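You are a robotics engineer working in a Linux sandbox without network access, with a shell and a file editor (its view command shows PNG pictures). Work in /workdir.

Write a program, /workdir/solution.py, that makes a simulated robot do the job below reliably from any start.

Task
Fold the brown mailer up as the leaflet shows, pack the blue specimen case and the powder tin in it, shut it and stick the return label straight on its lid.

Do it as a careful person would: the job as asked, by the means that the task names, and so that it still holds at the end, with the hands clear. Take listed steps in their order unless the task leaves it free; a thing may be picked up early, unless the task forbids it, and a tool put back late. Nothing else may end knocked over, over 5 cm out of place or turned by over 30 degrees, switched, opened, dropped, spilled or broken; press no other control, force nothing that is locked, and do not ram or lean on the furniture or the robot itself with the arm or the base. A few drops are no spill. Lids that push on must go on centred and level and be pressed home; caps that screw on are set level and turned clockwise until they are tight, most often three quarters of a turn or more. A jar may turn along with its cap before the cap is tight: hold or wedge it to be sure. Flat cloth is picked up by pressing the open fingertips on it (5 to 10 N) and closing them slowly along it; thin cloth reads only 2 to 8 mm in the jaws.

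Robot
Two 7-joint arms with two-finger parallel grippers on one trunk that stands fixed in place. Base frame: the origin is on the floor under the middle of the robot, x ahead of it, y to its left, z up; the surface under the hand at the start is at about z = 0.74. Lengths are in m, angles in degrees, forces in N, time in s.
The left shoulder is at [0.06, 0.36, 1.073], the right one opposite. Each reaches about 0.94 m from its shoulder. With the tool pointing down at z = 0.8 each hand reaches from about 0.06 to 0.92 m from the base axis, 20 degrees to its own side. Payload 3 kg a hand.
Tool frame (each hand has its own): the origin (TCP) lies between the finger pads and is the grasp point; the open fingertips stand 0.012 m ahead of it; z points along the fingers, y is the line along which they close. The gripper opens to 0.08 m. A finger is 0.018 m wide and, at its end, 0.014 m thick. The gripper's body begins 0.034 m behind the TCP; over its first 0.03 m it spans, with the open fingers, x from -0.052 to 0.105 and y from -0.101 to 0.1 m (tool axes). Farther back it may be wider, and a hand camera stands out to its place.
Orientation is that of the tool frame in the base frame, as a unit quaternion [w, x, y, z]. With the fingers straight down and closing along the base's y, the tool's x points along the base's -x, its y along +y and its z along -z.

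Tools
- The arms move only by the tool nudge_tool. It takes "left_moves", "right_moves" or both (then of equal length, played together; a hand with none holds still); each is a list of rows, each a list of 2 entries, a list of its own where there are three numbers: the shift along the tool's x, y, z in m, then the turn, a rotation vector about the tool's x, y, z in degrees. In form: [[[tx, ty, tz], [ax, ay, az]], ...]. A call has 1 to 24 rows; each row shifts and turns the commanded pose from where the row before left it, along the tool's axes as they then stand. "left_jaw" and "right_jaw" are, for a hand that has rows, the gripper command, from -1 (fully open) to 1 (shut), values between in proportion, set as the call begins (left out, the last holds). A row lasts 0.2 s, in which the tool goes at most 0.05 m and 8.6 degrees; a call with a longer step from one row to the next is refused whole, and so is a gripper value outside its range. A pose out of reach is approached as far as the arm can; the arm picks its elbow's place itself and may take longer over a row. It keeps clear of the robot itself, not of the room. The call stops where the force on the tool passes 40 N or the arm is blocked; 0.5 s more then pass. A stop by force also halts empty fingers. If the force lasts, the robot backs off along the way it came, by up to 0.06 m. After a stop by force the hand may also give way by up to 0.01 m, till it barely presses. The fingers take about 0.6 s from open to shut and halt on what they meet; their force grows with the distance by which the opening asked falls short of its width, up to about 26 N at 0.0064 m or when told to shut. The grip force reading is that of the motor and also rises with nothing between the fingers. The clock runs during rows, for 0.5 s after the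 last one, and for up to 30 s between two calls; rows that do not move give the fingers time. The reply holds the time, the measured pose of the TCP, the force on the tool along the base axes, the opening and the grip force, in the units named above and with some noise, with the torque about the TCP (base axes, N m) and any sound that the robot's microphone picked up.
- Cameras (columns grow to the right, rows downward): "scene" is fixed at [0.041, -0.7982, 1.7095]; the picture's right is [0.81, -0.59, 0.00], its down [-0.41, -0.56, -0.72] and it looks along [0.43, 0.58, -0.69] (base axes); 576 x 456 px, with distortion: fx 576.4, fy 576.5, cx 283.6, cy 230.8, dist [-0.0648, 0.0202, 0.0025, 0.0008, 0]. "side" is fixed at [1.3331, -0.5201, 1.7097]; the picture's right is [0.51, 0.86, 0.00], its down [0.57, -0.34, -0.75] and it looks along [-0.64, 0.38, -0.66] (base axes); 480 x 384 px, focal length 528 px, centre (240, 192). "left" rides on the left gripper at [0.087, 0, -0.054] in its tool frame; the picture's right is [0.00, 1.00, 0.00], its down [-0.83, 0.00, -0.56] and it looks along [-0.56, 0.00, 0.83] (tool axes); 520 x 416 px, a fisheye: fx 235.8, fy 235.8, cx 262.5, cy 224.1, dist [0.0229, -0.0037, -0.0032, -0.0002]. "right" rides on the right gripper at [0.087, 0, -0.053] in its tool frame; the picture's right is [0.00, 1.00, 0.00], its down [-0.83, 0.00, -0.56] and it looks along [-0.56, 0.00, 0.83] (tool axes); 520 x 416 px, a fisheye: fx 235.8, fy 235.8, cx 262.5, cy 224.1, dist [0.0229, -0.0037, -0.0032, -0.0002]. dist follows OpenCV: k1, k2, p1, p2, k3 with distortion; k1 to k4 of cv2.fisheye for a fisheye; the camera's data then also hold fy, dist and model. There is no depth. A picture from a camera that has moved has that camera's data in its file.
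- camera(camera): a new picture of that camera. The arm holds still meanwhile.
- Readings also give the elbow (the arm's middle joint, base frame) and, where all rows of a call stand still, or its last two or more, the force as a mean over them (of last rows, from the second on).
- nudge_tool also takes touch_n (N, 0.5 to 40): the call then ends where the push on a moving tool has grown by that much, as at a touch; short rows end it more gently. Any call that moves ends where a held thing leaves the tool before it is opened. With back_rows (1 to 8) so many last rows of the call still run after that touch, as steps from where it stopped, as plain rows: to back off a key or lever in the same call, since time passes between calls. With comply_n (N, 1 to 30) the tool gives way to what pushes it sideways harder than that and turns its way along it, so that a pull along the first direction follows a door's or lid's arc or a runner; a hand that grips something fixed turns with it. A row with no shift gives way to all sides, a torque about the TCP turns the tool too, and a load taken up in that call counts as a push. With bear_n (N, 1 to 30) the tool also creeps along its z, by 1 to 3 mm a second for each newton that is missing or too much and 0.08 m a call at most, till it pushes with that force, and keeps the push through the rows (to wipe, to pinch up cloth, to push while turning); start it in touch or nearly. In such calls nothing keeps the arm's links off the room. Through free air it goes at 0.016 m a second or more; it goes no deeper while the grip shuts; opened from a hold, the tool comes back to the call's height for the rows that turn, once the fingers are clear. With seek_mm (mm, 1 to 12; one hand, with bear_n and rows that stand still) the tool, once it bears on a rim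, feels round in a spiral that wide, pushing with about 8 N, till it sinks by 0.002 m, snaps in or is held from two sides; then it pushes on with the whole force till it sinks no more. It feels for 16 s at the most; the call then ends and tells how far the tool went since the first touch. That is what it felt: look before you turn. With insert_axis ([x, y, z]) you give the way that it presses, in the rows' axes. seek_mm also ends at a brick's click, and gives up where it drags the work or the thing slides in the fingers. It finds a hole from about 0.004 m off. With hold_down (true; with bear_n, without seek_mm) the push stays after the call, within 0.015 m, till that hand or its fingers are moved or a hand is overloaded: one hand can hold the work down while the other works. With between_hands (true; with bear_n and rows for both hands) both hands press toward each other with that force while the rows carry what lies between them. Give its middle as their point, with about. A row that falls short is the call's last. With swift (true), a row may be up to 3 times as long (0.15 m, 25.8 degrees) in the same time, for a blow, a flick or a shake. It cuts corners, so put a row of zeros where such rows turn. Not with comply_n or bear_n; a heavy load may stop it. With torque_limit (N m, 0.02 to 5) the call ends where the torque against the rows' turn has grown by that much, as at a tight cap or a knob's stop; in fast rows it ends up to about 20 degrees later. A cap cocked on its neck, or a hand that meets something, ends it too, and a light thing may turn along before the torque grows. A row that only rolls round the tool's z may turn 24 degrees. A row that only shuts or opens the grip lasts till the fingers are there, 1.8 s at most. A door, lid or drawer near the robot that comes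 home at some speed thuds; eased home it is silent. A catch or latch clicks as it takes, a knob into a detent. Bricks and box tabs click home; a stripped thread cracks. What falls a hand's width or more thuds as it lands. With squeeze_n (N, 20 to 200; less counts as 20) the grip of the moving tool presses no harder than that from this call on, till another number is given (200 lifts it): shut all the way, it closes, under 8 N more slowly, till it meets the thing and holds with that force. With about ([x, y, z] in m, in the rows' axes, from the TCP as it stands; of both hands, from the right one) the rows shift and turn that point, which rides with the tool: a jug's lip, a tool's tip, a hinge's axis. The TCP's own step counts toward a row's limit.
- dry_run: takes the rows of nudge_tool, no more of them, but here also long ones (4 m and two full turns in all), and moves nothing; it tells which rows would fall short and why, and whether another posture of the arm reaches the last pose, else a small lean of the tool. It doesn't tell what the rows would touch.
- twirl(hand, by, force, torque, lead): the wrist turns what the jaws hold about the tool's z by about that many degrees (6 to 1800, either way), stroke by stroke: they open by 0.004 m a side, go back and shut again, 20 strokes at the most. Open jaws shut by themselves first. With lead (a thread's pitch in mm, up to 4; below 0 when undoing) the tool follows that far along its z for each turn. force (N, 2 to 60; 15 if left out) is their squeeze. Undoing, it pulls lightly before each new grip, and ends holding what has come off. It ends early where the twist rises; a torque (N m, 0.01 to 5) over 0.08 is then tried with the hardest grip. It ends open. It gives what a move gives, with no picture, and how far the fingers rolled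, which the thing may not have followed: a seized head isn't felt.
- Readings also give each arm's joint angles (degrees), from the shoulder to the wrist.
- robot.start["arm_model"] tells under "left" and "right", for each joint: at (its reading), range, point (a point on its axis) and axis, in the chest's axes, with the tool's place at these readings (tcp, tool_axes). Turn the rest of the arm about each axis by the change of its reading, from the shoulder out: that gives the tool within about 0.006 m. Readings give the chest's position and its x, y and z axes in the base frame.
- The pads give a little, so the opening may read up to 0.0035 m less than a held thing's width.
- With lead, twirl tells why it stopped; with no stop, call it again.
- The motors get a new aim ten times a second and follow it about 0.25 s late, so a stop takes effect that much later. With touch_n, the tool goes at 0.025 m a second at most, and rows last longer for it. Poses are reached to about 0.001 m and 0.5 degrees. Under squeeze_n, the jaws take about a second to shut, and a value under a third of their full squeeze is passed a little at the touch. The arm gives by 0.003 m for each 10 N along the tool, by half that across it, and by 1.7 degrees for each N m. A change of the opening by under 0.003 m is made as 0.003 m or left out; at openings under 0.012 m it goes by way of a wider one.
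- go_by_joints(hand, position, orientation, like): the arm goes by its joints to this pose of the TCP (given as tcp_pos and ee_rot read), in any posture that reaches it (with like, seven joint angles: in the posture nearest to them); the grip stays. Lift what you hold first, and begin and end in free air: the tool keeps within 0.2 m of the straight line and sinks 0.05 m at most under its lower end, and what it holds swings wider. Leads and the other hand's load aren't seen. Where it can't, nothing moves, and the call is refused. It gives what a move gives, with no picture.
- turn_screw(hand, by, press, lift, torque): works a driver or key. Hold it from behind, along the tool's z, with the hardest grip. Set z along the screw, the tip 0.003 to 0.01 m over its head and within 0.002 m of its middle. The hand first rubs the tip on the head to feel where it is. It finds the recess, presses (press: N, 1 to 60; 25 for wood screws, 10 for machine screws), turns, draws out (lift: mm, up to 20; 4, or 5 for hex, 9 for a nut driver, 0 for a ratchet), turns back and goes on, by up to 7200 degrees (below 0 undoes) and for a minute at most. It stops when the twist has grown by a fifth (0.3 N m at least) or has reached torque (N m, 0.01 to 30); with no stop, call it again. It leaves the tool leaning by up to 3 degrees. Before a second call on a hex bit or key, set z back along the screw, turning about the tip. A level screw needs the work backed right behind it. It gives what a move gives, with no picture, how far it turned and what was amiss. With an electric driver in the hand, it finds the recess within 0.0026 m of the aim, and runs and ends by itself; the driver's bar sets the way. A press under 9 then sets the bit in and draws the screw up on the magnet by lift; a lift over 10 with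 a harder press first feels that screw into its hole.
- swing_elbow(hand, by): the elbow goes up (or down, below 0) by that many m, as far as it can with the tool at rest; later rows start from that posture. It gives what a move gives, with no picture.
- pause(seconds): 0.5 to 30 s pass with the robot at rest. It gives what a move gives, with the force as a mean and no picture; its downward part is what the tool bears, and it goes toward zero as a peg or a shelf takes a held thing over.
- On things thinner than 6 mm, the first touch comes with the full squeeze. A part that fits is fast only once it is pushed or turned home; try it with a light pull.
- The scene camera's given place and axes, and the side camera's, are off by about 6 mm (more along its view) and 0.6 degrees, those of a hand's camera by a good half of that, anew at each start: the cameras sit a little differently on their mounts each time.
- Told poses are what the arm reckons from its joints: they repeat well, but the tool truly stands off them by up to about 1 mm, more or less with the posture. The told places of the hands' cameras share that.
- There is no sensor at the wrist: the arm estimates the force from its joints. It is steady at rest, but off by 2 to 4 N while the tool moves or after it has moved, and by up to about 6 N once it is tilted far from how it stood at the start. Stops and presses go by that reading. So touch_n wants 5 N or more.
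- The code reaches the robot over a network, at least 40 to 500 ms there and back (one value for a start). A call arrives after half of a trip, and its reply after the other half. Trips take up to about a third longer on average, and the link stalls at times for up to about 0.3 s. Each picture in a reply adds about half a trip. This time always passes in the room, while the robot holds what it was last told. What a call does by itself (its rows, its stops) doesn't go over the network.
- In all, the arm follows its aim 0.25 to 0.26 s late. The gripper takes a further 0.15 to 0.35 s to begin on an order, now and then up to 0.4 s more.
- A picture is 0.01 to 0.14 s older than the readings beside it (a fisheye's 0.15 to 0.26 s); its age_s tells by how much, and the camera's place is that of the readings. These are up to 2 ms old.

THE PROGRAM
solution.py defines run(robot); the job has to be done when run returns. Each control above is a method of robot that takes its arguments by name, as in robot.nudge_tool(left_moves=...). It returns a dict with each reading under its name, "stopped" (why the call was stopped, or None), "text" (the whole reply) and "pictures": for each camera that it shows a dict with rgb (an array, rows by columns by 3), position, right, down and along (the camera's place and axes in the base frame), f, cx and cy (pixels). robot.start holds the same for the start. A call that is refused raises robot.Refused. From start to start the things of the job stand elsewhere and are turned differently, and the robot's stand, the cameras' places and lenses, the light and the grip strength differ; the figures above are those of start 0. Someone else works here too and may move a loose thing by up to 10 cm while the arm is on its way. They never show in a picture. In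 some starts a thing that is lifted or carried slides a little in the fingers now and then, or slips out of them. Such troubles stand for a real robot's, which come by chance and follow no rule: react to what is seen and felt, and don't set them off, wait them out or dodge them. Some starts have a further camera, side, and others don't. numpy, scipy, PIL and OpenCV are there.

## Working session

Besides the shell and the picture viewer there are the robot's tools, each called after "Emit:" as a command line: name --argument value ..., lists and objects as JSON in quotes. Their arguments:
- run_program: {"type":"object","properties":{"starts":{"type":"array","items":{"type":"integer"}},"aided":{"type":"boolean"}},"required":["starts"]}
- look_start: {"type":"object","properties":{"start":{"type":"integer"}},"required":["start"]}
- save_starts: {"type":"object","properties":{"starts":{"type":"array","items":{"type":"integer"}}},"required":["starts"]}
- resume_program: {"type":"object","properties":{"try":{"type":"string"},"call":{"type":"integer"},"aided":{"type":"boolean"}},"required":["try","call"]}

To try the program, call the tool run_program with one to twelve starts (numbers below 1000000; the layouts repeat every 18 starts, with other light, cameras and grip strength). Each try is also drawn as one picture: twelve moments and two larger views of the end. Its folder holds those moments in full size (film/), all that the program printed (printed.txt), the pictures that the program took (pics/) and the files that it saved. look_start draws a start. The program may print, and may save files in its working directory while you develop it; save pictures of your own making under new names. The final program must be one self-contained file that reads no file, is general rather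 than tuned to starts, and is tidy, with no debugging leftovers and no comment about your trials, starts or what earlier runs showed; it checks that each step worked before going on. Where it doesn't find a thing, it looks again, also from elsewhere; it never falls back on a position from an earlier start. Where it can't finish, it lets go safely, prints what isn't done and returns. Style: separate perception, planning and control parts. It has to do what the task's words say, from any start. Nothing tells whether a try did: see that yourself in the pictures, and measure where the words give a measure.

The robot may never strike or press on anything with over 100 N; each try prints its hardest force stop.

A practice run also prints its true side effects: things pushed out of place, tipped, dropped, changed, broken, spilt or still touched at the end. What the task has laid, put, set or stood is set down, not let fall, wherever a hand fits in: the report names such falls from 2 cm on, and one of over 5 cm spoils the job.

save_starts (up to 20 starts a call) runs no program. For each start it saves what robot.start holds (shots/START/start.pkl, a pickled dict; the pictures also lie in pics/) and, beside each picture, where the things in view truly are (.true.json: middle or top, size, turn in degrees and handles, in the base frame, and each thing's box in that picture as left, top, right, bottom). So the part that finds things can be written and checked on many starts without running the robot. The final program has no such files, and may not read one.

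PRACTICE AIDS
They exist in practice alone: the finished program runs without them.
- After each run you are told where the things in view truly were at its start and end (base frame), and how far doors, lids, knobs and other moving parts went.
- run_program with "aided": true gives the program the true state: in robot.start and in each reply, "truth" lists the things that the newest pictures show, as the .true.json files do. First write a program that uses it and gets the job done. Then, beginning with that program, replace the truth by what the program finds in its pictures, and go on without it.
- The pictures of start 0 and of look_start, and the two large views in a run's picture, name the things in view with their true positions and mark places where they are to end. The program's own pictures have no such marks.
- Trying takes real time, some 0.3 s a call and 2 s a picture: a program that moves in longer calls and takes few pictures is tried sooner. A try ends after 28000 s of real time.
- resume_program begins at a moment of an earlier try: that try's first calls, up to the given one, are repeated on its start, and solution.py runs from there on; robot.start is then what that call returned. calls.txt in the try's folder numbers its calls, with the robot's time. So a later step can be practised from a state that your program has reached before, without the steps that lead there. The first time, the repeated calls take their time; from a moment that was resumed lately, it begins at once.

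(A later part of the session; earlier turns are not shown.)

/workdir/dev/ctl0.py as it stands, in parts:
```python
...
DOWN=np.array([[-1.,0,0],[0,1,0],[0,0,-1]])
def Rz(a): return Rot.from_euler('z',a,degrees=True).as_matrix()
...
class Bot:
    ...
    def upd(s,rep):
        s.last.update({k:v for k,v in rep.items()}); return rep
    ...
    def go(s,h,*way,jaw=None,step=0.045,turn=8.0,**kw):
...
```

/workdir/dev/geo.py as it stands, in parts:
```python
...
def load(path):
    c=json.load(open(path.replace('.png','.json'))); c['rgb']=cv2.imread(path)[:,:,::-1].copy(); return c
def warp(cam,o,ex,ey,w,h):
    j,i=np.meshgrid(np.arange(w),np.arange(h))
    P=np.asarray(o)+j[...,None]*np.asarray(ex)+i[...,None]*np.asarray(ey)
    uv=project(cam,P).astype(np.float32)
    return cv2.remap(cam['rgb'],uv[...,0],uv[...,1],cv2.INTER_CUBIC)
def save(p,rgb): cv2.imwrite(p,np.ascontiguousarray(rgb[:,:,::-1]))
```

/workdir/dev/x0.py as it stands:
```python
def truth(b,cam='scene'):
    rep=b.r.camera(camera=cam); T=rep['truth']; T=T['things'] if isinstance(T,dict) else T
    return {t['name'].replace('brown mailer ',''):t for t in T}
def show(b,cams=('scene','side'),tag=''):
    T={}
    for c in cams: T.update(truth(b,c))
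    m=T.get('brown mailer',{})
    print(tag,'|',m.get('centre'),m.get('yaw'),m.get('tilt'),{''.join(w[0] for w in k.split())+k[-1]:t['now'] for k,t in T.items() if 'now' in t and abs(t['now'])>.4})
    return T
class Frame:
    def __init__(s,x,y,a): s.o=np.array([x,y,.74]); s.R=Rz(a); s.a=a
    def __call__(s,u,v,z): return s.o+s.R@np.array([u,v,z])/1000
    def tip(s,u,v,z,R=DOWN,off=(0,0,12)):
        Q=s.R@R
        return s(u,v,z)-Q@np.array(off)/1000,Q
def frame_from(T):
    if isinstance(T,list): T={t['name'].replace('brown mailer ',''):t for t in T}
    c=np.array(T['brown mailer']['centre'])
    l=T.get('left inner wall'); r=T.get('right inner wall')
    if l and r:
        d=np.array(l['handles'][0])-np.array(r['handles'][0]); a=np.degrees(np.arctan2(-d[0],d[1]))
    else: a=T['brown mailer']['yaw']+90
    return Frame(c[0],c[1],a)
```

Emit:
resume_program --try "016_start0" --call 67 --aided true

```text
start 0: the program ran to its end; ended at 203 s after 26 calls; force stops 0; side effects: parcel left inner is still touched; picture: runs/017_start0/film.png
truly, at the start (base frame, m): brown mailer middle [0.535, -0.007, 0.741], turned -93.0 degrees; blue specimen case middle [0.519, 0.277, 0.749], turned -102.0 degrees; brown mailer inside top [0.539, -0.007, 0.743], turned -93.0 degrees; powder tin middle [0.634, 0.325, 0.749], turned -96.0 degrees; return label middle [0.531, -0.348, 0.816], turned -86.0 degrees; brown mailer right wall top middle [0.526, -0.162, 0.741], turned to -0.0 degrees (shut 90.0, open 0.0); brown mailer right outer wall middle [0.528, -0.127, 0.741], turned to -0.0 degrees (shut 90.0, open 0.0); brown mailer right inner wall middle [0.524, -0.196, 0.741], turned to -0.0 degrees (shut 90.0, open 0.0); brown mailer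 right front ear middle [0.447, -0.11, 0.741], turned to -0.0 degrees (shut 90.0, open 0.0); brown mailer right back ear middle [0.61, -0.119, 0.741], turned to 0.0 degrees (shut 90.0, open 0.0); label feeder middle [0.574, -0.346, 0.777], turned -86.0 degrees; brown mailer left inner wall middle [0.545, 0.181, 0.741], turned to -0.0 degrees (shut 90.0, open 0.0); brown mailer front wall middle [0.452, -0.002, 0.741], turned to 0.0 degrees (shut 90.0, open 0.0); brown mailer back wall middle [0.618, -0.012, 0.741], turned to -0.0 degrees (shut 90.0, open 0.0); brown mailer left wall top middle [0.543, 0.147, 0.741], turned to -0.0 degrees (shut 90.0, open 0.0); brown mailer right lid wing middle [0.693, -0.116, 0.741], turned to 0.0 degrees (shut 90.0, open 0.0)
truly, at the end (base frame, m): brown mailer middle [0.484, 0.004, 0.742], turned -84.0 degrees; blue specimen case middle [0.519, 0.277, 0.749], turned -102.0 degrees; brown mailer inside top [0.488, 0.005, 0.743], turned -84.0 degrees; powder tin middle [0.634, 0.325, 0.749], turned -96.0 degrees; return label middle [0.531, -0.348, 0.816], turned -86.0 degrees; brown mailer left inner wall middle [0.466, 0.192, 0.741], turned to 0.3 degrees (shut 90.0, open 0.0); brown mailer left wall top middle [0.469, 0.158, 0.741], turned to -0.2 degrees (shut 90.0, open 0.0); brown mailer right front ear middle [0.43, -0.109, 0.768], turned to -1.5 degrees (shut 90.0, open 0.0); brown mailer front wall middle [0.419, -0.002, 0.769], turned to 63.8 degrees (shut 90.0, open 0.0); brown mailer left outer wall middle [0.472, 0.124, 0.742], turned to 0.0 degrees (shut 90.0, open 0.0); brown mailer left front ear middle [0.409, 0.105, 0.768], turned to -1.5 degrees (shut 90.0, open 0.0); brown mailer left back ear middle [0.555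, 0.12, 0.742], turned to 1.3 degrees (shut 90.0, open 0.0); brown mailer right outer wall middle [0.496, -0.115, 0.742], turned to 0.0 degrees (shut 90.0, open 0.0); brown mailer right wall top middle [0.5, -0.15, 0.742], turned to 1.2 degrees (shut 90.0, open 0.0); brown mailer right inner wall middle [0.503, -0.183, 0.743], turned to 0.5 degrees (shut 90.0, open 0.0); brown mailer right back ear middle [0.576, -0.094, 0.742], turned to 0.1 degrees (shut 90.0, open 0.0)
truly, parts that move: brown mailer right wall top turns from 90 (shut) to 0 (open) degrees: -0 at the start, -0 to 1.3 on the way, 1.2 at the end; brown mailer right outer wall turns from 90 (shut) to 0 (open) degrees: -0 at the start, -1.3 to -0 on the way, 0 at the end; brown mailer right inner wall turns from 90 (shut) to 0 (open) degrees: -0 at the start, -0 to 0.5 on the way, 0.5 at the end; brown mailer right front ear turns from 90 (shut) to 0 (open) degrees: -0 at the start, -12.5 to 17.4 on the way, -1.5 at the end; brown mailer right back ear turns from 90 (shut) to 0 (open) degrees: 0 at the start, 0 to 0.1 on the way, 0.1 at the end; brown mailer left inner wall turns from 90 (shut) to 0 (open) degrees: -0 at the start, -0 to 0.8 on the way, 0.3 at the end; brown mailer front wall turns from 90 (shut) to 0 (open) degrees: 0 at the start, 0 to 142.7 on the way, 63.8 at the end; brown mailer back wall turns from 90 (shut) to 0 (open) degrees: -0 at the start, -0.1 to 2.8 on the way, -0 at the end
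136 | [0.46, -0.001, 0.742] -91.0 0 {'fwl': 134.5, 'lfer': -1.5, 'rfer': -1.5, 'lber': 1.3}
30s | [0.46, -0.001, 0.742] -91.0 0 {'fwl': 134.5, 'lfer': -1.5, 'rfer': -1.5, 'lber': 1.3}
free | [0.46, -0.001, 0.742] -91.0 0 {'fwl': 80.9, 'lfer': -1.5, 'rfer': -1.5, 'lber': 1.3, 'llwg': 1.3}
('ear', 60) | [0.471, 0.0, 0.742] -88.0 0 {'rfer': 17.4, 'rowl': -1.0, 'rwtp': 0.7, 'lfer': -1.5, 'lber': 1.3, 'fwl': 100.5}
free | [0.471, 0.0, 0.742] -88.0 0 {'rfer': 5.3, 'rwtp': 0.7, 'lfer': -1.5, 'fwl': 80.9, 'lber': 1.3}
('ear', 100) | [0.483, 0.004, 0.742] -85.0 0 {'rfer': 5.4, 'rowl': -1.2, 'rwtp': 1.3, 'lfer': -1.5, 'fwl': 116.8, 'riwl': 0.5, 'lber': 1.3}
free | [0.482, 0.004, 0.742] -85.0 0 {'rfer': 5.5, 'lfer': -1.5, 'lber': 1.3, 'rwtp': 1.3, 'fwl': 80.9, 'riwl': 0.5}
('ear', 140) | [0.486, 0.005, 0.742] -84.0 0 {'rfer': 4.8, 'fwl': 112.5, 'lfer': -1.5, 'rwtp': 1.2, 'lber': 1.3, 'riwl': 0.5}
free | [0.486, 0.005, 0.742] -84.0 0 {'rfer': 4.6, 'lfer': -1.5, 'lber': 1.3, 'fwl': 80.9, 'rwtp': 1.2, 'riwl': 0.5, 'llwg': 1.3}
in | [0.484, 0.004, 0.742] -84.0 0 {'rfer': -1.5, 'fwl': 63.5, 'lfer': -1.5, 'lber': 1.3, 'rwtp': 1.2, 'riwl': 0.5, 'llwg': 1.3}
in2 | [0.484, 0.004, 0.742] -84.0 0 {'rfer': -1.5, 'fwl': 63.8, 'lfer': -1.5, 'lber': 1.3, 'rwtp': 1.2, 'riwl': 0.5}
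```

View /workdir/runs/017_start0/film.png

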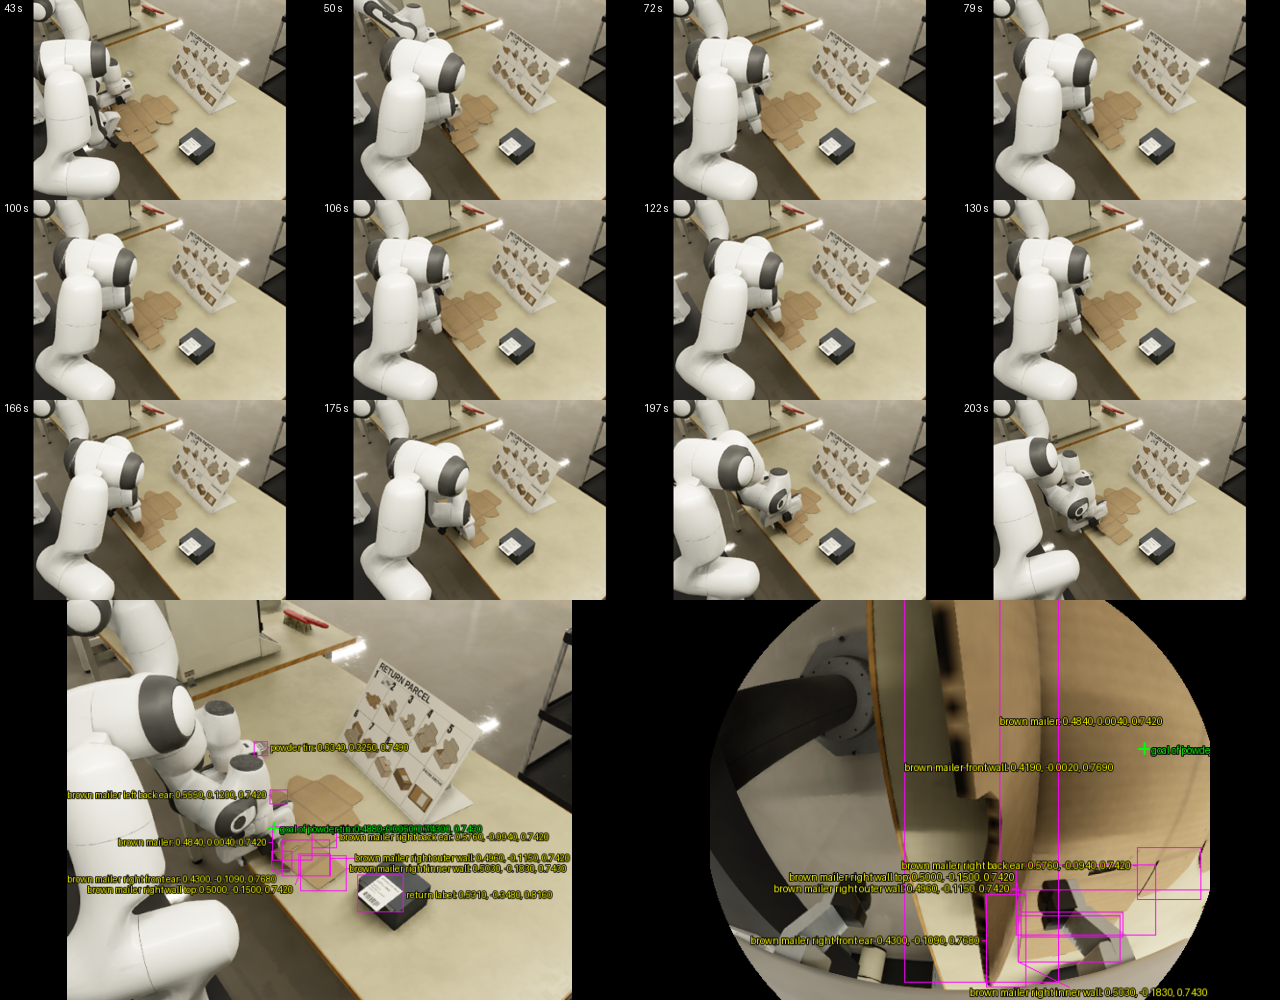

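```bash
cd /workdir; cat runs/017_start0/calls.txt | tail -30; ls runs/017_start0/pics
```

```text
64 126.1 s pause
65 126.4 s camera
66 130.2 s nudge_tool
67 130.5 s camera
68 134.5 s nudge_tool
69 134.8 s camera
70 165.8 s pause
71 166.1 s camera
72 169.3 s nudge_tool
73 169.6 s camera
74 171.4 s nudge_tool
75 174.2 s nudge_tool
76 174.6 s camera
77 176.9 s nudge_tool
78 177.2 s camera
79 180.4 s nudge_tool
80 180.7 s camera
81 183.7 s nudge_tool
82 184.1 s camera
83 187.8 s nudge_tool
84 188.2 s camera
85 191.8 s nudge_tool
86 192.1 s camera
87 193.4 s nudge_tool
88 196.9 s nudge_tool
89 198.8 s nudge_tool
90 200.6 s nudge_tool
91 200.9 s camera
92 202.3 s nudge_tool
93 202.6 s camera
085_side.json
085_side.png
087_side.json
087_side.png
090_side.json
090_side.png
092_side.json
092_side.png
095_side.json
095_side.png
098_side.json
098_side.png
100_side.json
100_side.png
102_side.json
102_side.png
105_side.json
105_side.png
107_side.json
107_side.png
113_side.json
113_side.png
115_side.json
115_side.png
```

```bash
cd /workdir; cat > dev/e6.py <<'EOF'
def run(robot):
    b=Bot(robot); M=Frame(.46,-.001,-1)
    def meas(tag): return show(b,('side',),tag)
    Rl=Rz(-90)@DOWN
    b.go('left',M.tip(0,190,80,Rl),M.tip(110,90,80,Rl),M.tip(110,70,8,Rl),jaw=-1)
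    b.go('left',M.tip(110,70,-3,Rl),touch_n=6,step=.002)
    b.upd(robot.nudge_tool(left_moves=[[[0,0,0],[0,0,0]]]*8,bear_n=20,hold_down=True))
    def arc(r,th0,th1,side=1,v=-55): return [M.tip(-51.5-r*np.cos(t)-2*side*np.sin(t),v,1.5+r*np.sin(t)-2*side*np.cos(t),DOWN,(-9*side,0,12)) for t in np.radians(np.linspace(th0,th1,int(abs(th1-th0)/10)+2))]
    b.go('right',M.tip(-130,-55,80),M.tip(-35,-55,80),M.tip(-35,-55,45))
    for th in (70,60,45,30):
        b.go('right',*arc(45,95,th,-1),step=.015); meas(('back',th))
        b.go('right',*arc(45,th,95,-1),step=.015); meas('free')
    b.go('right',M.tip(-35,-55,80),M.tip(-130,-55,80),M.tip(-130,-55,15))
    for th in (90,110,135):
        b.go('right',*arc(45,25,th),step=.015); meas(('fwd',th))
        b.go('right',*arc(45,th,25),step=.015); T=meas('free')
    # ear, finger turning with it
    def ear(e0,e1,r=40,z=20):
        out=[]
        for e in np.linspace(e0,e1,int(abs(e1-e0)/12)+2):
            t=np.radians(e); s=10.5
            out.append(M.tip(-56+r*np.sin(t)-s*np.cos(t),-83-r*np.cos(t)-s*np.sin(t),z,Rz(min(e,60)*.5)@DOWN))
        return out
    b.go('right',M.tip(-110,-123,24))
    for e in (30,60,90,120):
        b.go('right',*ear(-25,e),step=.015); meas(('ear',e))
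        b.go('right',*ear(e,-25),step=.02); T=meas('free')
EOF
cat dev/ctl0.py dev/x0.py dev/e6.py > solution.py
```

```text
(no output)
```

Emit:
resume_program --try "016_start0" --call 67 --aided true

```text
start 0: the program ran to its end; ended at 208 s after 50 calls; force stops 2, the hardest at 57 N; side effects: none; picture: runs/018_start0/film.png
truly, at the start (base frame, m): brown mailer middle [0.535, -0.007, 0.741], turned -93.0 degrees; blue specimen case middle [0.519, 0.277, 0.749], turned -102.0 degrees; brown mailer inside top [0.539, -0.007, 0.743], turned -93.0 degrees; powder tin middle [0.634, 0.325, 0.749], turned -96.0 degrees; return label middle [0.531, -0.348, 0.816], turned -86.0 degrees; brown mailer right wall top middle [0.526, -0.162, 0.741], turned to -0.0 degrees (shut 90.0, open 0.0); brown mailer right outer wall middle [0.528, -0.127, 0.741], turned to -0.0 degrees (shut 90.0, open 0.0); brown mailer right inner wall middle [0.524, -0.196, 0.741], turned to -0.0 degrees (shut 90.0, open 0.0); brown mailer right front ear middle [0.447, -0.11, 0.741], turned to -0.0 degrees (shut 90.0, open 0.0); brown mailer right back ear middle [0.61, -0.119, 0.741], turned to 0.0 degrees (shut 90.0, open 0.0); label feeder middle [0.574, -0.346, 0.777], turned -86.0 degrees; brown mailer left inner wall middle [0.545, 0.181, 0.741], turned to -0.0 degrees (shut 90.0, open 0.0); brown mailer front wall middle [0.452, -0.002, 0.741], turned to 0.0 degrees (shut 90.0, open 0.0); brown mailer back wall middle [0.618, -0.012, 0.741], turned to -0.0 degrees (shut 90.0, open 0.0); brown mailer left wall top middle [0.543, 0.147, 0.741], turned to -0.0 degrees (shut 90.0, open 0.0); brown mailer right lid wing middle [0.693, -0.116, 0.741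], turned to 0.0 degrees (shut 90.0, open 0.0)
truly, at the end (base frame, m): brown mailer middle [0.401, -0.054, 0.742], turned -87.0 degrees; blue specimen case middle [0.519, 0.277, 0.749], turned -102.0 degrees; brown mailer inside top [0.405, -0.054, 0.743], turned -87.0 degrees; powder tin middle [0.634, 0.325, 0.749], turned -96.0 degrees; return label middle [0.531, -0.348, 0.816], turned -86.0 degrees; brown mailer left lid wing middle [0.56, 0.056, 0.742], turned to 0.2 degrees (shut 90.0, open 0.0); brown mailer right front ear middle [0.34, -0.165, 0.766], turned to -1.5 degrees (shut 90.0, open 0.0); brown mailer front wall middle [0.333, -0.058, 0.768], turned to 57.5 degrees (shut 90.0, open 0.0); brown mailer right outer wall middle [0.409, -0.174, 0.742], turned to 0.0 degrees (shut 90.0, open 0.0); brown mailer left back ear middle [0.477, 0.058, 0.742], turned to 0.2 degrees (shut 90.0, open 0.0); brown mailer right wall top middle [0.411, -0.209, 0.742], turned to 0.0 degrees (shut 90.0, open 0.0); brown mailer lid middle [0.566, -0.044, 0.742], turned to 0.3 degrees (shut 90.0, open 0.0); brown mailer right back ear middle [0.489, -0.157, 0.742], turned to 0.1 degrees (shut 90.0, open 0.0); brown mailer tuck flap middle [0.643, -0.04, 0.742], turned to 0.0 degrees (shut 90.0, open 0.0); brown mailer back wall middle [0.485, -0.049, 0.742], turned to -0.7 degrees (shut 90.0, open 0.0); brown mailer right inner wall middle [0.413, -0.242, 0.742], turned to 0.0 degrees (shut 90.0, open 0.0)
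truly, parts that move: brown mailer right wall top turns from 90 (shut) to 0 (open) degrees: -0 at the start, -0 to -0 on the way, 0 at the end; brown mailer right outer wall turns from 90 (shut) to 0 (open) degrees: -0 at the start, -0 to -0 on the way, 0 at the end; brown mailer right inner wall turns from 90 (shut) to 0 (open) degrees: -0 at the start, -0 to -0 on the way, 0 at the end; brown mailer right front ear turns from 90 (shut) to 0 (open) degrees: -0 at the start, -1.5 to -0 on the way, -1.5 at the end; brown mailer right back ear turns from 90 (shut) to 0 (open) degrees: 0 at the start, 0 to 0.1 on the way, 0.1 at the end; brown mailer left inner wall turns from 90 (shut) to 0 (open) degrees: -0 at the start, -0 to 0.2 on the way, 0.1 at the end; brown mailer front wall turns from 90 (shut) to 0 (open) degrees: 0 at the start, 0 to 101.5 on the way, 57.5 at the end; brown mailer back wall turns from 90 (shut) to 0 (open) degrees: -0 at the start, -1 to -0 on the way, -0.7 at the end
 'llwg': 1.2, 'rfer': -1.5, 'fwl': 80.8}
right p [ 0.395  -0.0558  0.8162] err [-27.5  -0.4  18. ] F [1.2, 0.6, 2.3] w 0.0099 stopped in row 3 (right hand): the force on the tool passed its limit at 57 N (the reading
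free | [0.462, -0.002, 0.741] -91.0 0 {'lber': 1.3, 'llwg': 1.2, 'fwl': 81.2, 'rfer': -1.5}
('back', 60) | [0.462, -0.002, 0.742] -91.0 0 {'lber': 1.3, 'llwg': 1.2, 'fwl': 101.5, 'rfer': -1.5}
right p [ 0.4129 -0.0556  0.8159] err [-9.6 -0.2 17.7] F [0.5, 2.2, 1.7] w 0.0 stopped in row 2 (right hand): the force on the tool passed its limit at 55 N (the reading
free | [0.462, -0.002, 0.742] -91.0 0 {'lber': 1.3, 'llwg': 1.2, 'fwl': 80.9, 'rfer': -1.5}
right p [ 0.4155 -0.056   0.8168] err [29.4 -1.3 30.1] F [1.4, 1.1, 0.3] w 0.0 stopped in row 1 (left hand): the arm was blocked (arm near the other arm); the commanded 
('back', 45) | [0.462, -0.002, 0.742] -91.0 0 {'lber': 1.3, 'llwg': 1.2, 'fwl': 80.9, 'rfer': -1.5}
free | [0.456, -0.002, 0.742] -92.0 0 {'lber': 1.3, 'llwg': 1.2, 'fwl': 63.8, 'rfer': -1.5}
('back', 30) | [0.45, -0.003, 0.742] -92.0 0 {'lber': 1.3, 'llwg': 1.2, 'rfer': -1.5, 'fwl': 40.6}
free | [0.449, -0.003, 0.742] -93.0 0 {'lber': 1.3, 'llwg': 1.2, 'fwl': 62.9, 'rfer': -1.5}
('fwd', 90) | [0.429, -0.007, 0.742] -97.0 0 {'llwg': 0.9, 'lber': 0.8, 'fwl': 61.0, 'rfer': -1.5}
free | [0.429, -0.007, 0.742] -97.0 0 {'llwg': 0.8, 'lber': 0.5, 'rfer': -1.5, 'fwl': 33.6, 'bwl': -0.6}
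('fwd', 110) | [0.428, -0.007, 0.742] -97.0 0 {'llwg': 0.8, 'lber': 0.5, 'fwl': 58.2, 'rfer': -1.5, 'bwl': -0.5}
free | [0.428, -0.007, 0.742] -97.0 0 {'llwg': 0.8, 'rfer': -1.5, 'fwl': 35.7, 'bwl': -0.7}
('fwd', 135) | [0.426, -0.008, 0.742] -97.0 0 {'llwg': 0.8, 'fwl': 57.5, 'bwl': -0.6, 'rfer': -1.5}
free | [0.426, -0.008, 0.742] -97.0 0 {'llwg': 0.7, 'rfer': -1.5, 'fwl': 37.5, 'bwl': -0.6}
('ear', 30) | [0.401, -0.054, 0.742] -87.0 0 {'rfer': -1.5, 'fwl': 57.5, 'bwl': -0.8}
free | [0.401, -0.054, 0.742] -87.0 0 {'rfer': -1.5, 'fwl': 57.5, 'bwl': -0.8}
('ear', 60) | [0.401, -0.054, 0.742] -87.0 0 {'bwl': -0.8, 'rfer': -1.5, 'fwl': 57.5}
free | [0.401, -0.054, 0.742] -87.0 0 {'rfer': -1.5, 'fwl': 57.5, 'bwl': -0.8}
('ear', 90) | [0.401, -0.054, 0.742] -87.0 0 {'bwl': -0.8, 'fwl': 57.5, 'rfer': -1.5, 'rlwg': 1.3}
free | [0.401, -0.054, 0.742] -87.0 0 {'rfer': -1.5, 'fwl': 57.5, 'bwl': -0.8}
('ear', 120) | [0.401, -0.054, 0.742] -87.0 0 {'bwl': -0.8, 'fwl': 57.5, 'rfer': -1.5}
free | [0.401, -0.054, 0.742] -87.0 0 {'rfer': -1.5, 'fwl': 57.5, 'bwl': -0.7}
```

```bash
cd /workdir
ls v pics; for r in 002 003 004 005; do ls runs/${r}_start0/pics | tr '\n' ' '; echo; done
```

```text
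pics:

v:
a.png
b.png
000_left.json 000_left.png 000_right.json 000_right.png 000_scene.json 000_scene.png 000_side.json 000_side.png 003_right.json 003_right.png 006_right.json 006_right.png 008_right.json 008_right.png 010_right.json 010_right.png 013_right.json 013_right.png 015_right.json 015_right.png 017_right.json 017_right.png 020_right.json 020_right.png 022_right.json 022_right.png 024_right.json 024_right.png 028_right.json 028_right.png 030_right.json 030_right.png 033_right.json 033_right.png 035_right.json 035_right.png 037_right.json 037_right.png 041_right.json 041_right.png 043_right.json 043_right.png 046_right.json 046_right.png 
000_left.json 000_left.png 000_right.json 000_right.png 000_scene.json 000_scene.png 000_side.json 000_side.png 025_scene.json 025_scene.png 026_side.json 026_side.png 028_scene.json 028_scene.png 030_scene.json 030_scene.png 032_scene.json 032_scene.png 034_scene.json 034_scene.png 036_scene.json 036_scene.png 038_scene.json 038_scene.png 040_scene.json 040_scene.png 042_scene.json 042_scene.png 044_scene.json 044_scene.png 047_scene.json 047_scene.png 049_scene.json 049_scene.png 051_scene.json 051_scene.png 053_scene.json 053_scene.png 055_scene.json 055_scene.png 057_scene.json 057_scene.png 060_scene.json 060_scene.png 063_scene.json 063_scene.png 066_scene.json 066_scene.png 069_scene.json 069_scene.png 
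000_left.json 000_left.png 000_right.json 000_right.png 000_scene.json 000_scene.png 000_side.json 000_side.png 010_scene.json 010_scene.png 012_scene.json 012_scene.png 014_scene.json 014_scene.png 016_scene.json 016_scene.png 
000_left.json 000_left.png 000_right.json 000_right.png 000_scene.json 000_scene.png 000_side.json 000_side.png 015_scene.json 015_scene.png 017_scene.json 017_scene.png 027_scene.json 027_scene.png 029_scene.json 029_scene.png 040_scene.json 040_scene.png 042_scene.json 042_scene.png 053_scene.json 053_scene.png 055_scene.json 055_scene.png 068_scene.json 068_scene.png 070_scene.json 070_scene.png 083_scene.json 083_scene.png 085_scene.json 085_scene.png 094_scene.json 094_scene.png 096_scene.json 096_scene.png 105_scene.json 105_scene.png 107_scene.json 107_scene.png 
```

```bash
cd /workdir; python3 -c "
import sys; sys.path.insert(0,'dev')
from geo import *
import glob
fs=sorted(glob.glob('runs/002_start0/pics/*right.png'))
ims=[]
for f in fs:
    c=load(f); print(f[-14:],np.round(c['position'],3),np.round(c['along'],2)); ims.append(cv2.resize(c['rgb'],(260,208)))
while len(ims)%5: ims.append(ims[0]*0)
save('v/a.png',np.vstack([np.hstack(ims[i:i+5]) for i in range(0,len(ims),5)]))
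"
```

```text
/000_right.png [ 0.43  -0.154  1.129] [ 0.56  0.   -0.83]
/003_right.png [ 0.755 -0.195  1.023] [ 0.86 -0.   -0.51]
/006_right.png [ 0.761 -0.113  1.023] [ 0.86  0.   -0.51]
/008_right.png [ 0.77  -0.031  1.023] [ 0.86  0.   -0.51]
/010_right.png [ 0.769 -0.027  1.023] [ 0.86  0.   -0.51]
/013_right.png [ 0.767 -0.024  1.023] [ 0.86  0.   -0.51]
/015_right.png [ 0.72  -0.188  0.941] [ 0.76  0.   -0.65]
/017_right.png [ 0.727 -0.105  0.941] [ 0.76  0.   -0.65]
/020_right.png [ 0.734 -0.024  0.942] [ 0.75  0.   -0.66]
/022_right.png [0.736 0.001 0.941] [ 0.76  0.01 -0.65]
/024_right.png [0.735 0.002 0.941] [ 0.76  0.01 -0.65]
/028_right.png [0.522 0.    0.95 ] [ 0.07  0.   -1.  ]
/030_right.png [ 0.523 -0.149  0.95 ] [ 0.07  0.   -1.  ]
/033_right.png [0.522 0.131 0.948] [ 0.07 -0.   -1.  ]
/035_right.png [0.57  0.088 0.949] [ 0.07 -0.   -1.  ]
/037_right.png [0.422 0.001 0.95 ] [ 0.07 -0.   -1.  ]
/041_right.png [ 0.434 -0.347  0.924] [ 0.56 -0.   -0.83]
/043_right.png [ 0.349 -0.347  0.874] [ 0.9   0.   -0.43]
/046_right.png [ 0.348 -0.348  0.863] [ 0.91  0.   -0.4 ]
```

View /workdir/v/a.png

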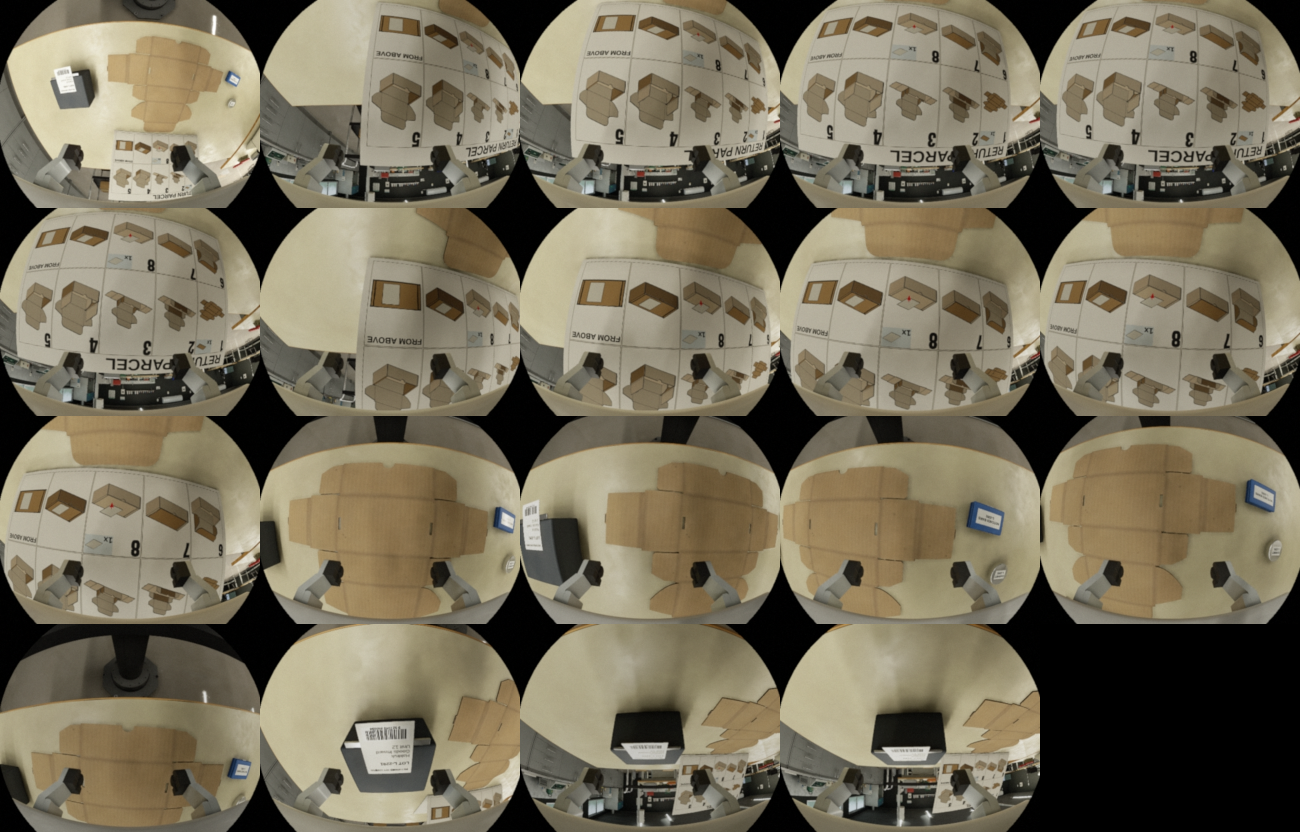

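```bash
cd /workdir; python3 -c "
import sys; sys.path.insert(0,'dev')
from geo import *
a=np.radians(-3.4); eu=np.array([np.cos(a),np.sin(a),0]); ev=np.array([-np.sin(a),np.cos(a),0]); o=np.array([.535,-.007,.743])
out=[]
for n,(u0,u1,v0,v1) in (('030',(-125,270,-235,0)),('035',(-125,270,0,235))):
    c=load('runs/002_start0/pics/%s_right.png'%n); s=3.3
    im=warp(c,o+eu*u0/1e3+ev*v1/1e3,eu/1e3/s,-ev/1e3/s,int((u1-u0)*s),int((v1-v0)*s)).copy()
    for u in range(-120,271,20):
        for v in range(-220,221,20):
            if v0<=v<=v1:
                cv2.circle(im,(int((u-u0)*s),int((v1-v)*s)),1,(255,0,0),-1)
        cv2.putText(im,str(u),(int((u-u0)*s)-10,12),0,.35,(0,0,255))
    for v in range(-220,221,20):
        if v0<=v<=v1: cv2.putText(im,str(v),(0,int((v1-v)*s)+4),0,.35,(0,0,255))
    out.append(im)
save('v/a.png',np.vstack(out[::-1]))
"
```

```text
(no output)
```

View /workdir/v/a.png

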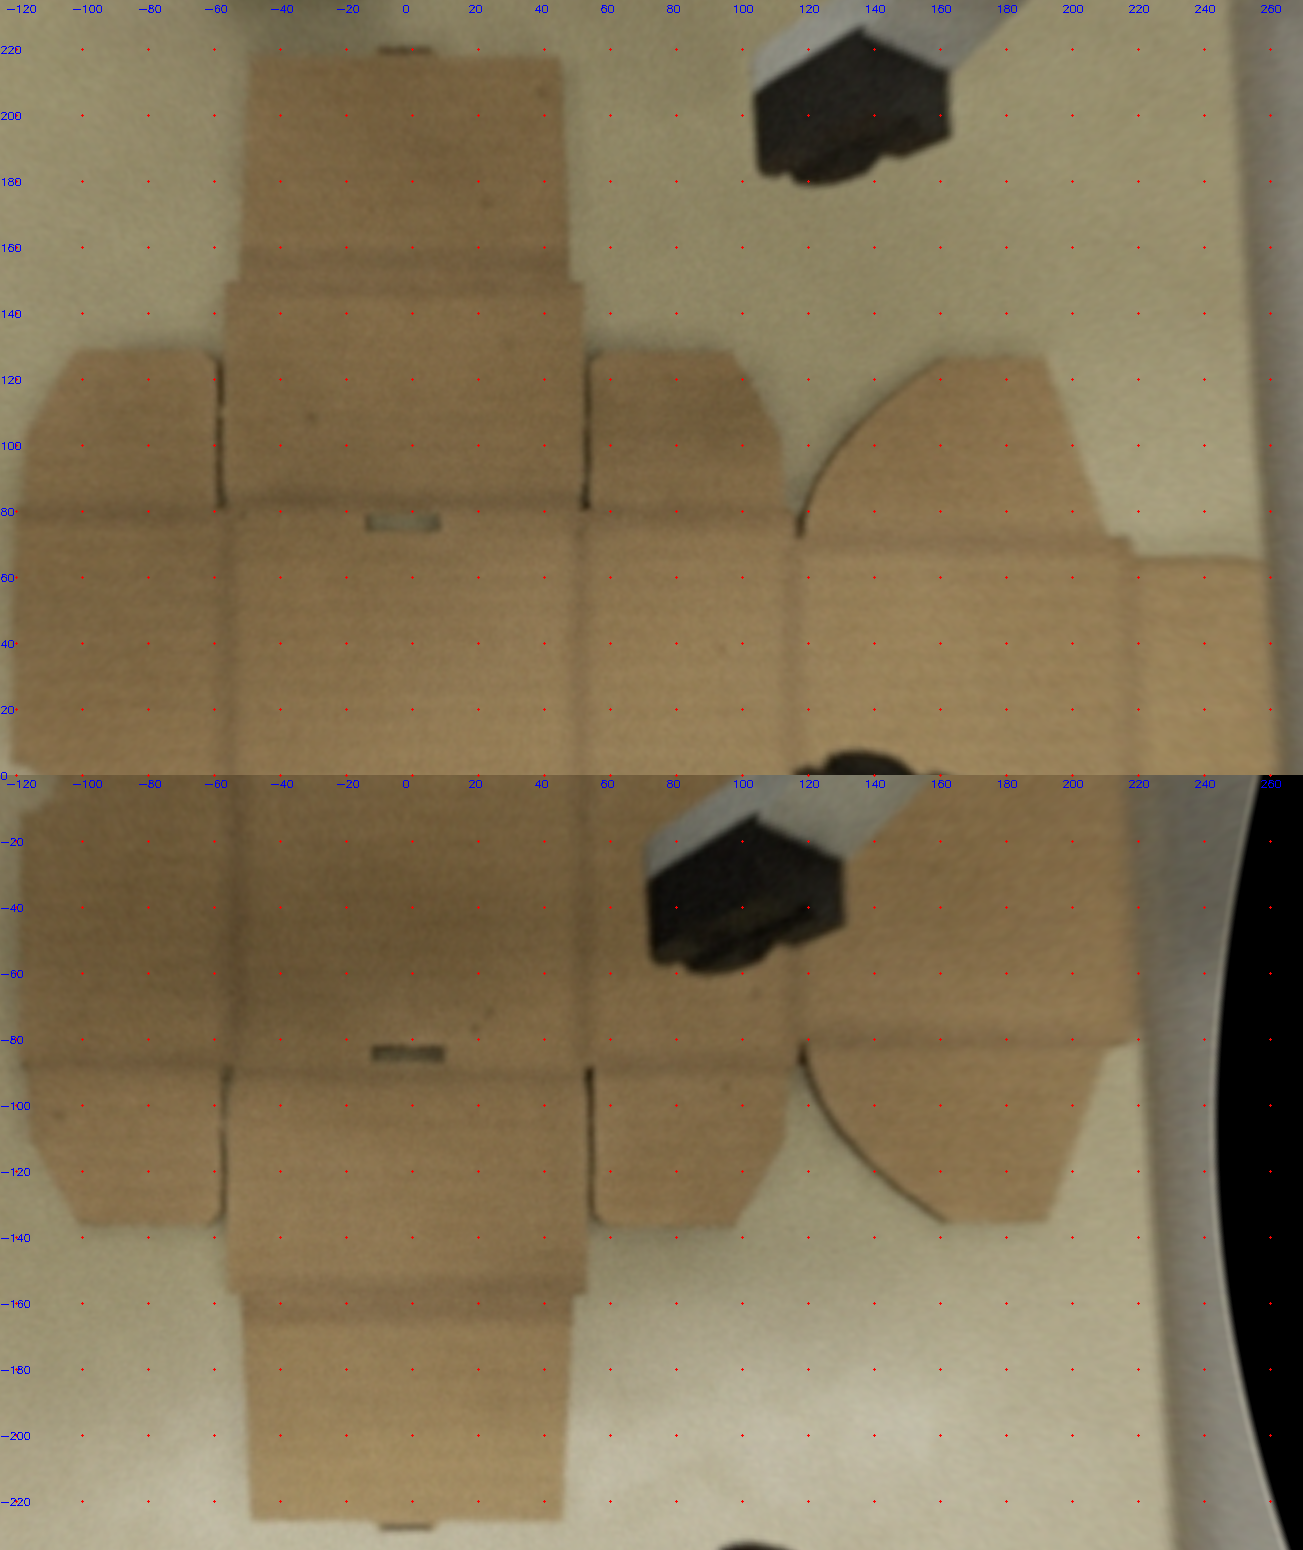

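```bash
cd /workdir; python3 -c "
import json,glob,numpy as np,collections
acc=collections.defaultdict(list)
for s in range(18):
    T={}
    for f in glob.glob('shots/%d/pics/*.true.json'%s):
        for t in json.load(open(f))['things']: T[t['name'].replace('brown mailer ','')]=t
    m=T['brown mailer']; c=np.array(m['centre'])
    if 'left inner wall' in T and 'right inner wall' in T:
        d=np.array(T['left inner wall']['handles'][0])-T['right inner wall']['handles'][0]; a=np.arctan2(-d[0],d[1])
    else: a=np.radians(m['yaw']+90)
    R=np.array([[np.cos(a),np.sin(a)],[-np.sin(a),np.cos(a)]])
    for k,t in T.items():
        for key in ('pivot','centre'):
            if key in t and 'now' in t: acc[k,key].append(R@(np.array(t[key])-c)[:2]*1000)
        if 'handles' in t: acc[k,'h'].append(R@(np.array(t['handles'][0])-c)[:2]*1000)
    g=lambda k:(T[k]['centre'][:2],T[k]['yaw']) if k in T else None
    if s>8: print(s,m['centre'][:2],round(np.degrees(a),1),'case',g('blue specimen case'),'tin',g('powder tin'),'feed',g('label feeder'))
for k in sorted(acc):
    if 'left' not in k[0]: print(k,np.mean(acc[k],0).round(1),np.std(acc[k],0).round(1),len(acc[k]))
"
```

```text
9 [0.563, 0.151] -28.4 case ([0.544, 0.389], -95.0) tin ([0.702, 0.395], -60.0) feed None
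10 [0.542, -0.048] -15.6 case ([0.508, 0.288], -77.0) tin ([0.656, 0.321], -121.0) feed ([0.57, -0.344], -82.0)
11 [0.587, -0.006] -20.0 case ([0.643, 0.397], -63.0) tin ([0.749, 0.349], -127.0) feed ([0.713, -0.261], -96.0)
12 [0.544, -0.036] -15.6 case ([0.473, 0.268], -117.0) tin ([0.636, 0.225], -101.0) feed ([0.591, -0.36], -75.0)
13 [0.512, 0.032] -35.6 case ([0.537, 0.293], -109.0) tin ([0.631, 0.298], -65.0) feed ([0.612, -0.316], -90.0)
14 [0.495, -0.035] -5.3 case ([0.518, 0.273], -87.0) tin ([0.621, 0.27], -93.0) feed ([0.59, -0.387], -85.0)
15 [0.548, 0.141] -27.7 case ([0.47, 0.399], -75.0) tin ([0.641, 0.444], -81.0) feed ([0.606, -0.225], -101.0)
16 [0.481, -0.01] 23.9 case ([0.486, 0.364], -113.0) tin ([0.634, 0.398], -109.0) feed ([0.572, -0.295], -94.0)
17 [0.496, 0.005] -4.6 case ([0.503, 0.294], -82.0) tin ([0.635, 0.308], -122.0) feed ([0.584, -0.334], -73.0)
('back wall', 'centre') [83.1 -0. ] [0.3 0.4] 10
('back wall', 'pivot') [51.6 -0.1] [0.4 0.4] 10
('front wall', 'centre') [-82.7  -0.1] [0.4 0.5] 8
('front wall', 'pivot') [-51.5  -0.1] [0.4 0.4] 8
('lid', 'centre') [164.2   0. ] [0.3 0.9] 5
('lid', 'pivot') [114.3   0.2] [0.2 0.6] 5
('right back ear', 'centre') [  81.7 -107.6] [0.4 0.5] 17
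('right back ear', 'h') [  77.8 -124.5] [0.5 0.4] 17
('right back ear', 'pivot') [ 83.9 -85.1] [0.4 0.4] 17
('right front ear', 'centre') [ -81.5 -107.7] [0.4 0.2] 13
('right front ear', 'h') [ -77.6 -124.6] [0.4 0.4] 13
('right front ear', 'pivot') [-83.9 -85. ] [0.5 0.3] 13
('right inner wall', 'centre') [  -0.  -188.8] [0.4 0.4] 18
('right inner wall', 'h') [ 1.000e-01 -2.122e+02] [0.5 0.4] 18
('right inner wall', 'pivot') [  -0.  -158.1] [0.4 0.5] 18
('right lid wing', 'centre') [ 164.3 -100.2] [0.3 0.4] 14
('right lid wing', 'h') [ 174.1 -123. ] [0.4 0.6] 14
('right lid wing', 'pivot') [162.8 -76.8] [0.3 0.4] 14
('right outer wall', 'centre') [ 1.0e-01 -1.2e+02] [0.4 0.4] 18
('right outer wall', 'pivot') [  0.  -88.3] [0.3 0.4] 18
('right wall top', 'centre') [  -0.  -154.9] [0.3 0.4] 18
('right wall top', 'pivot') [-1.000e-01 -1.514e+02] [0.4 0.4] 18
```

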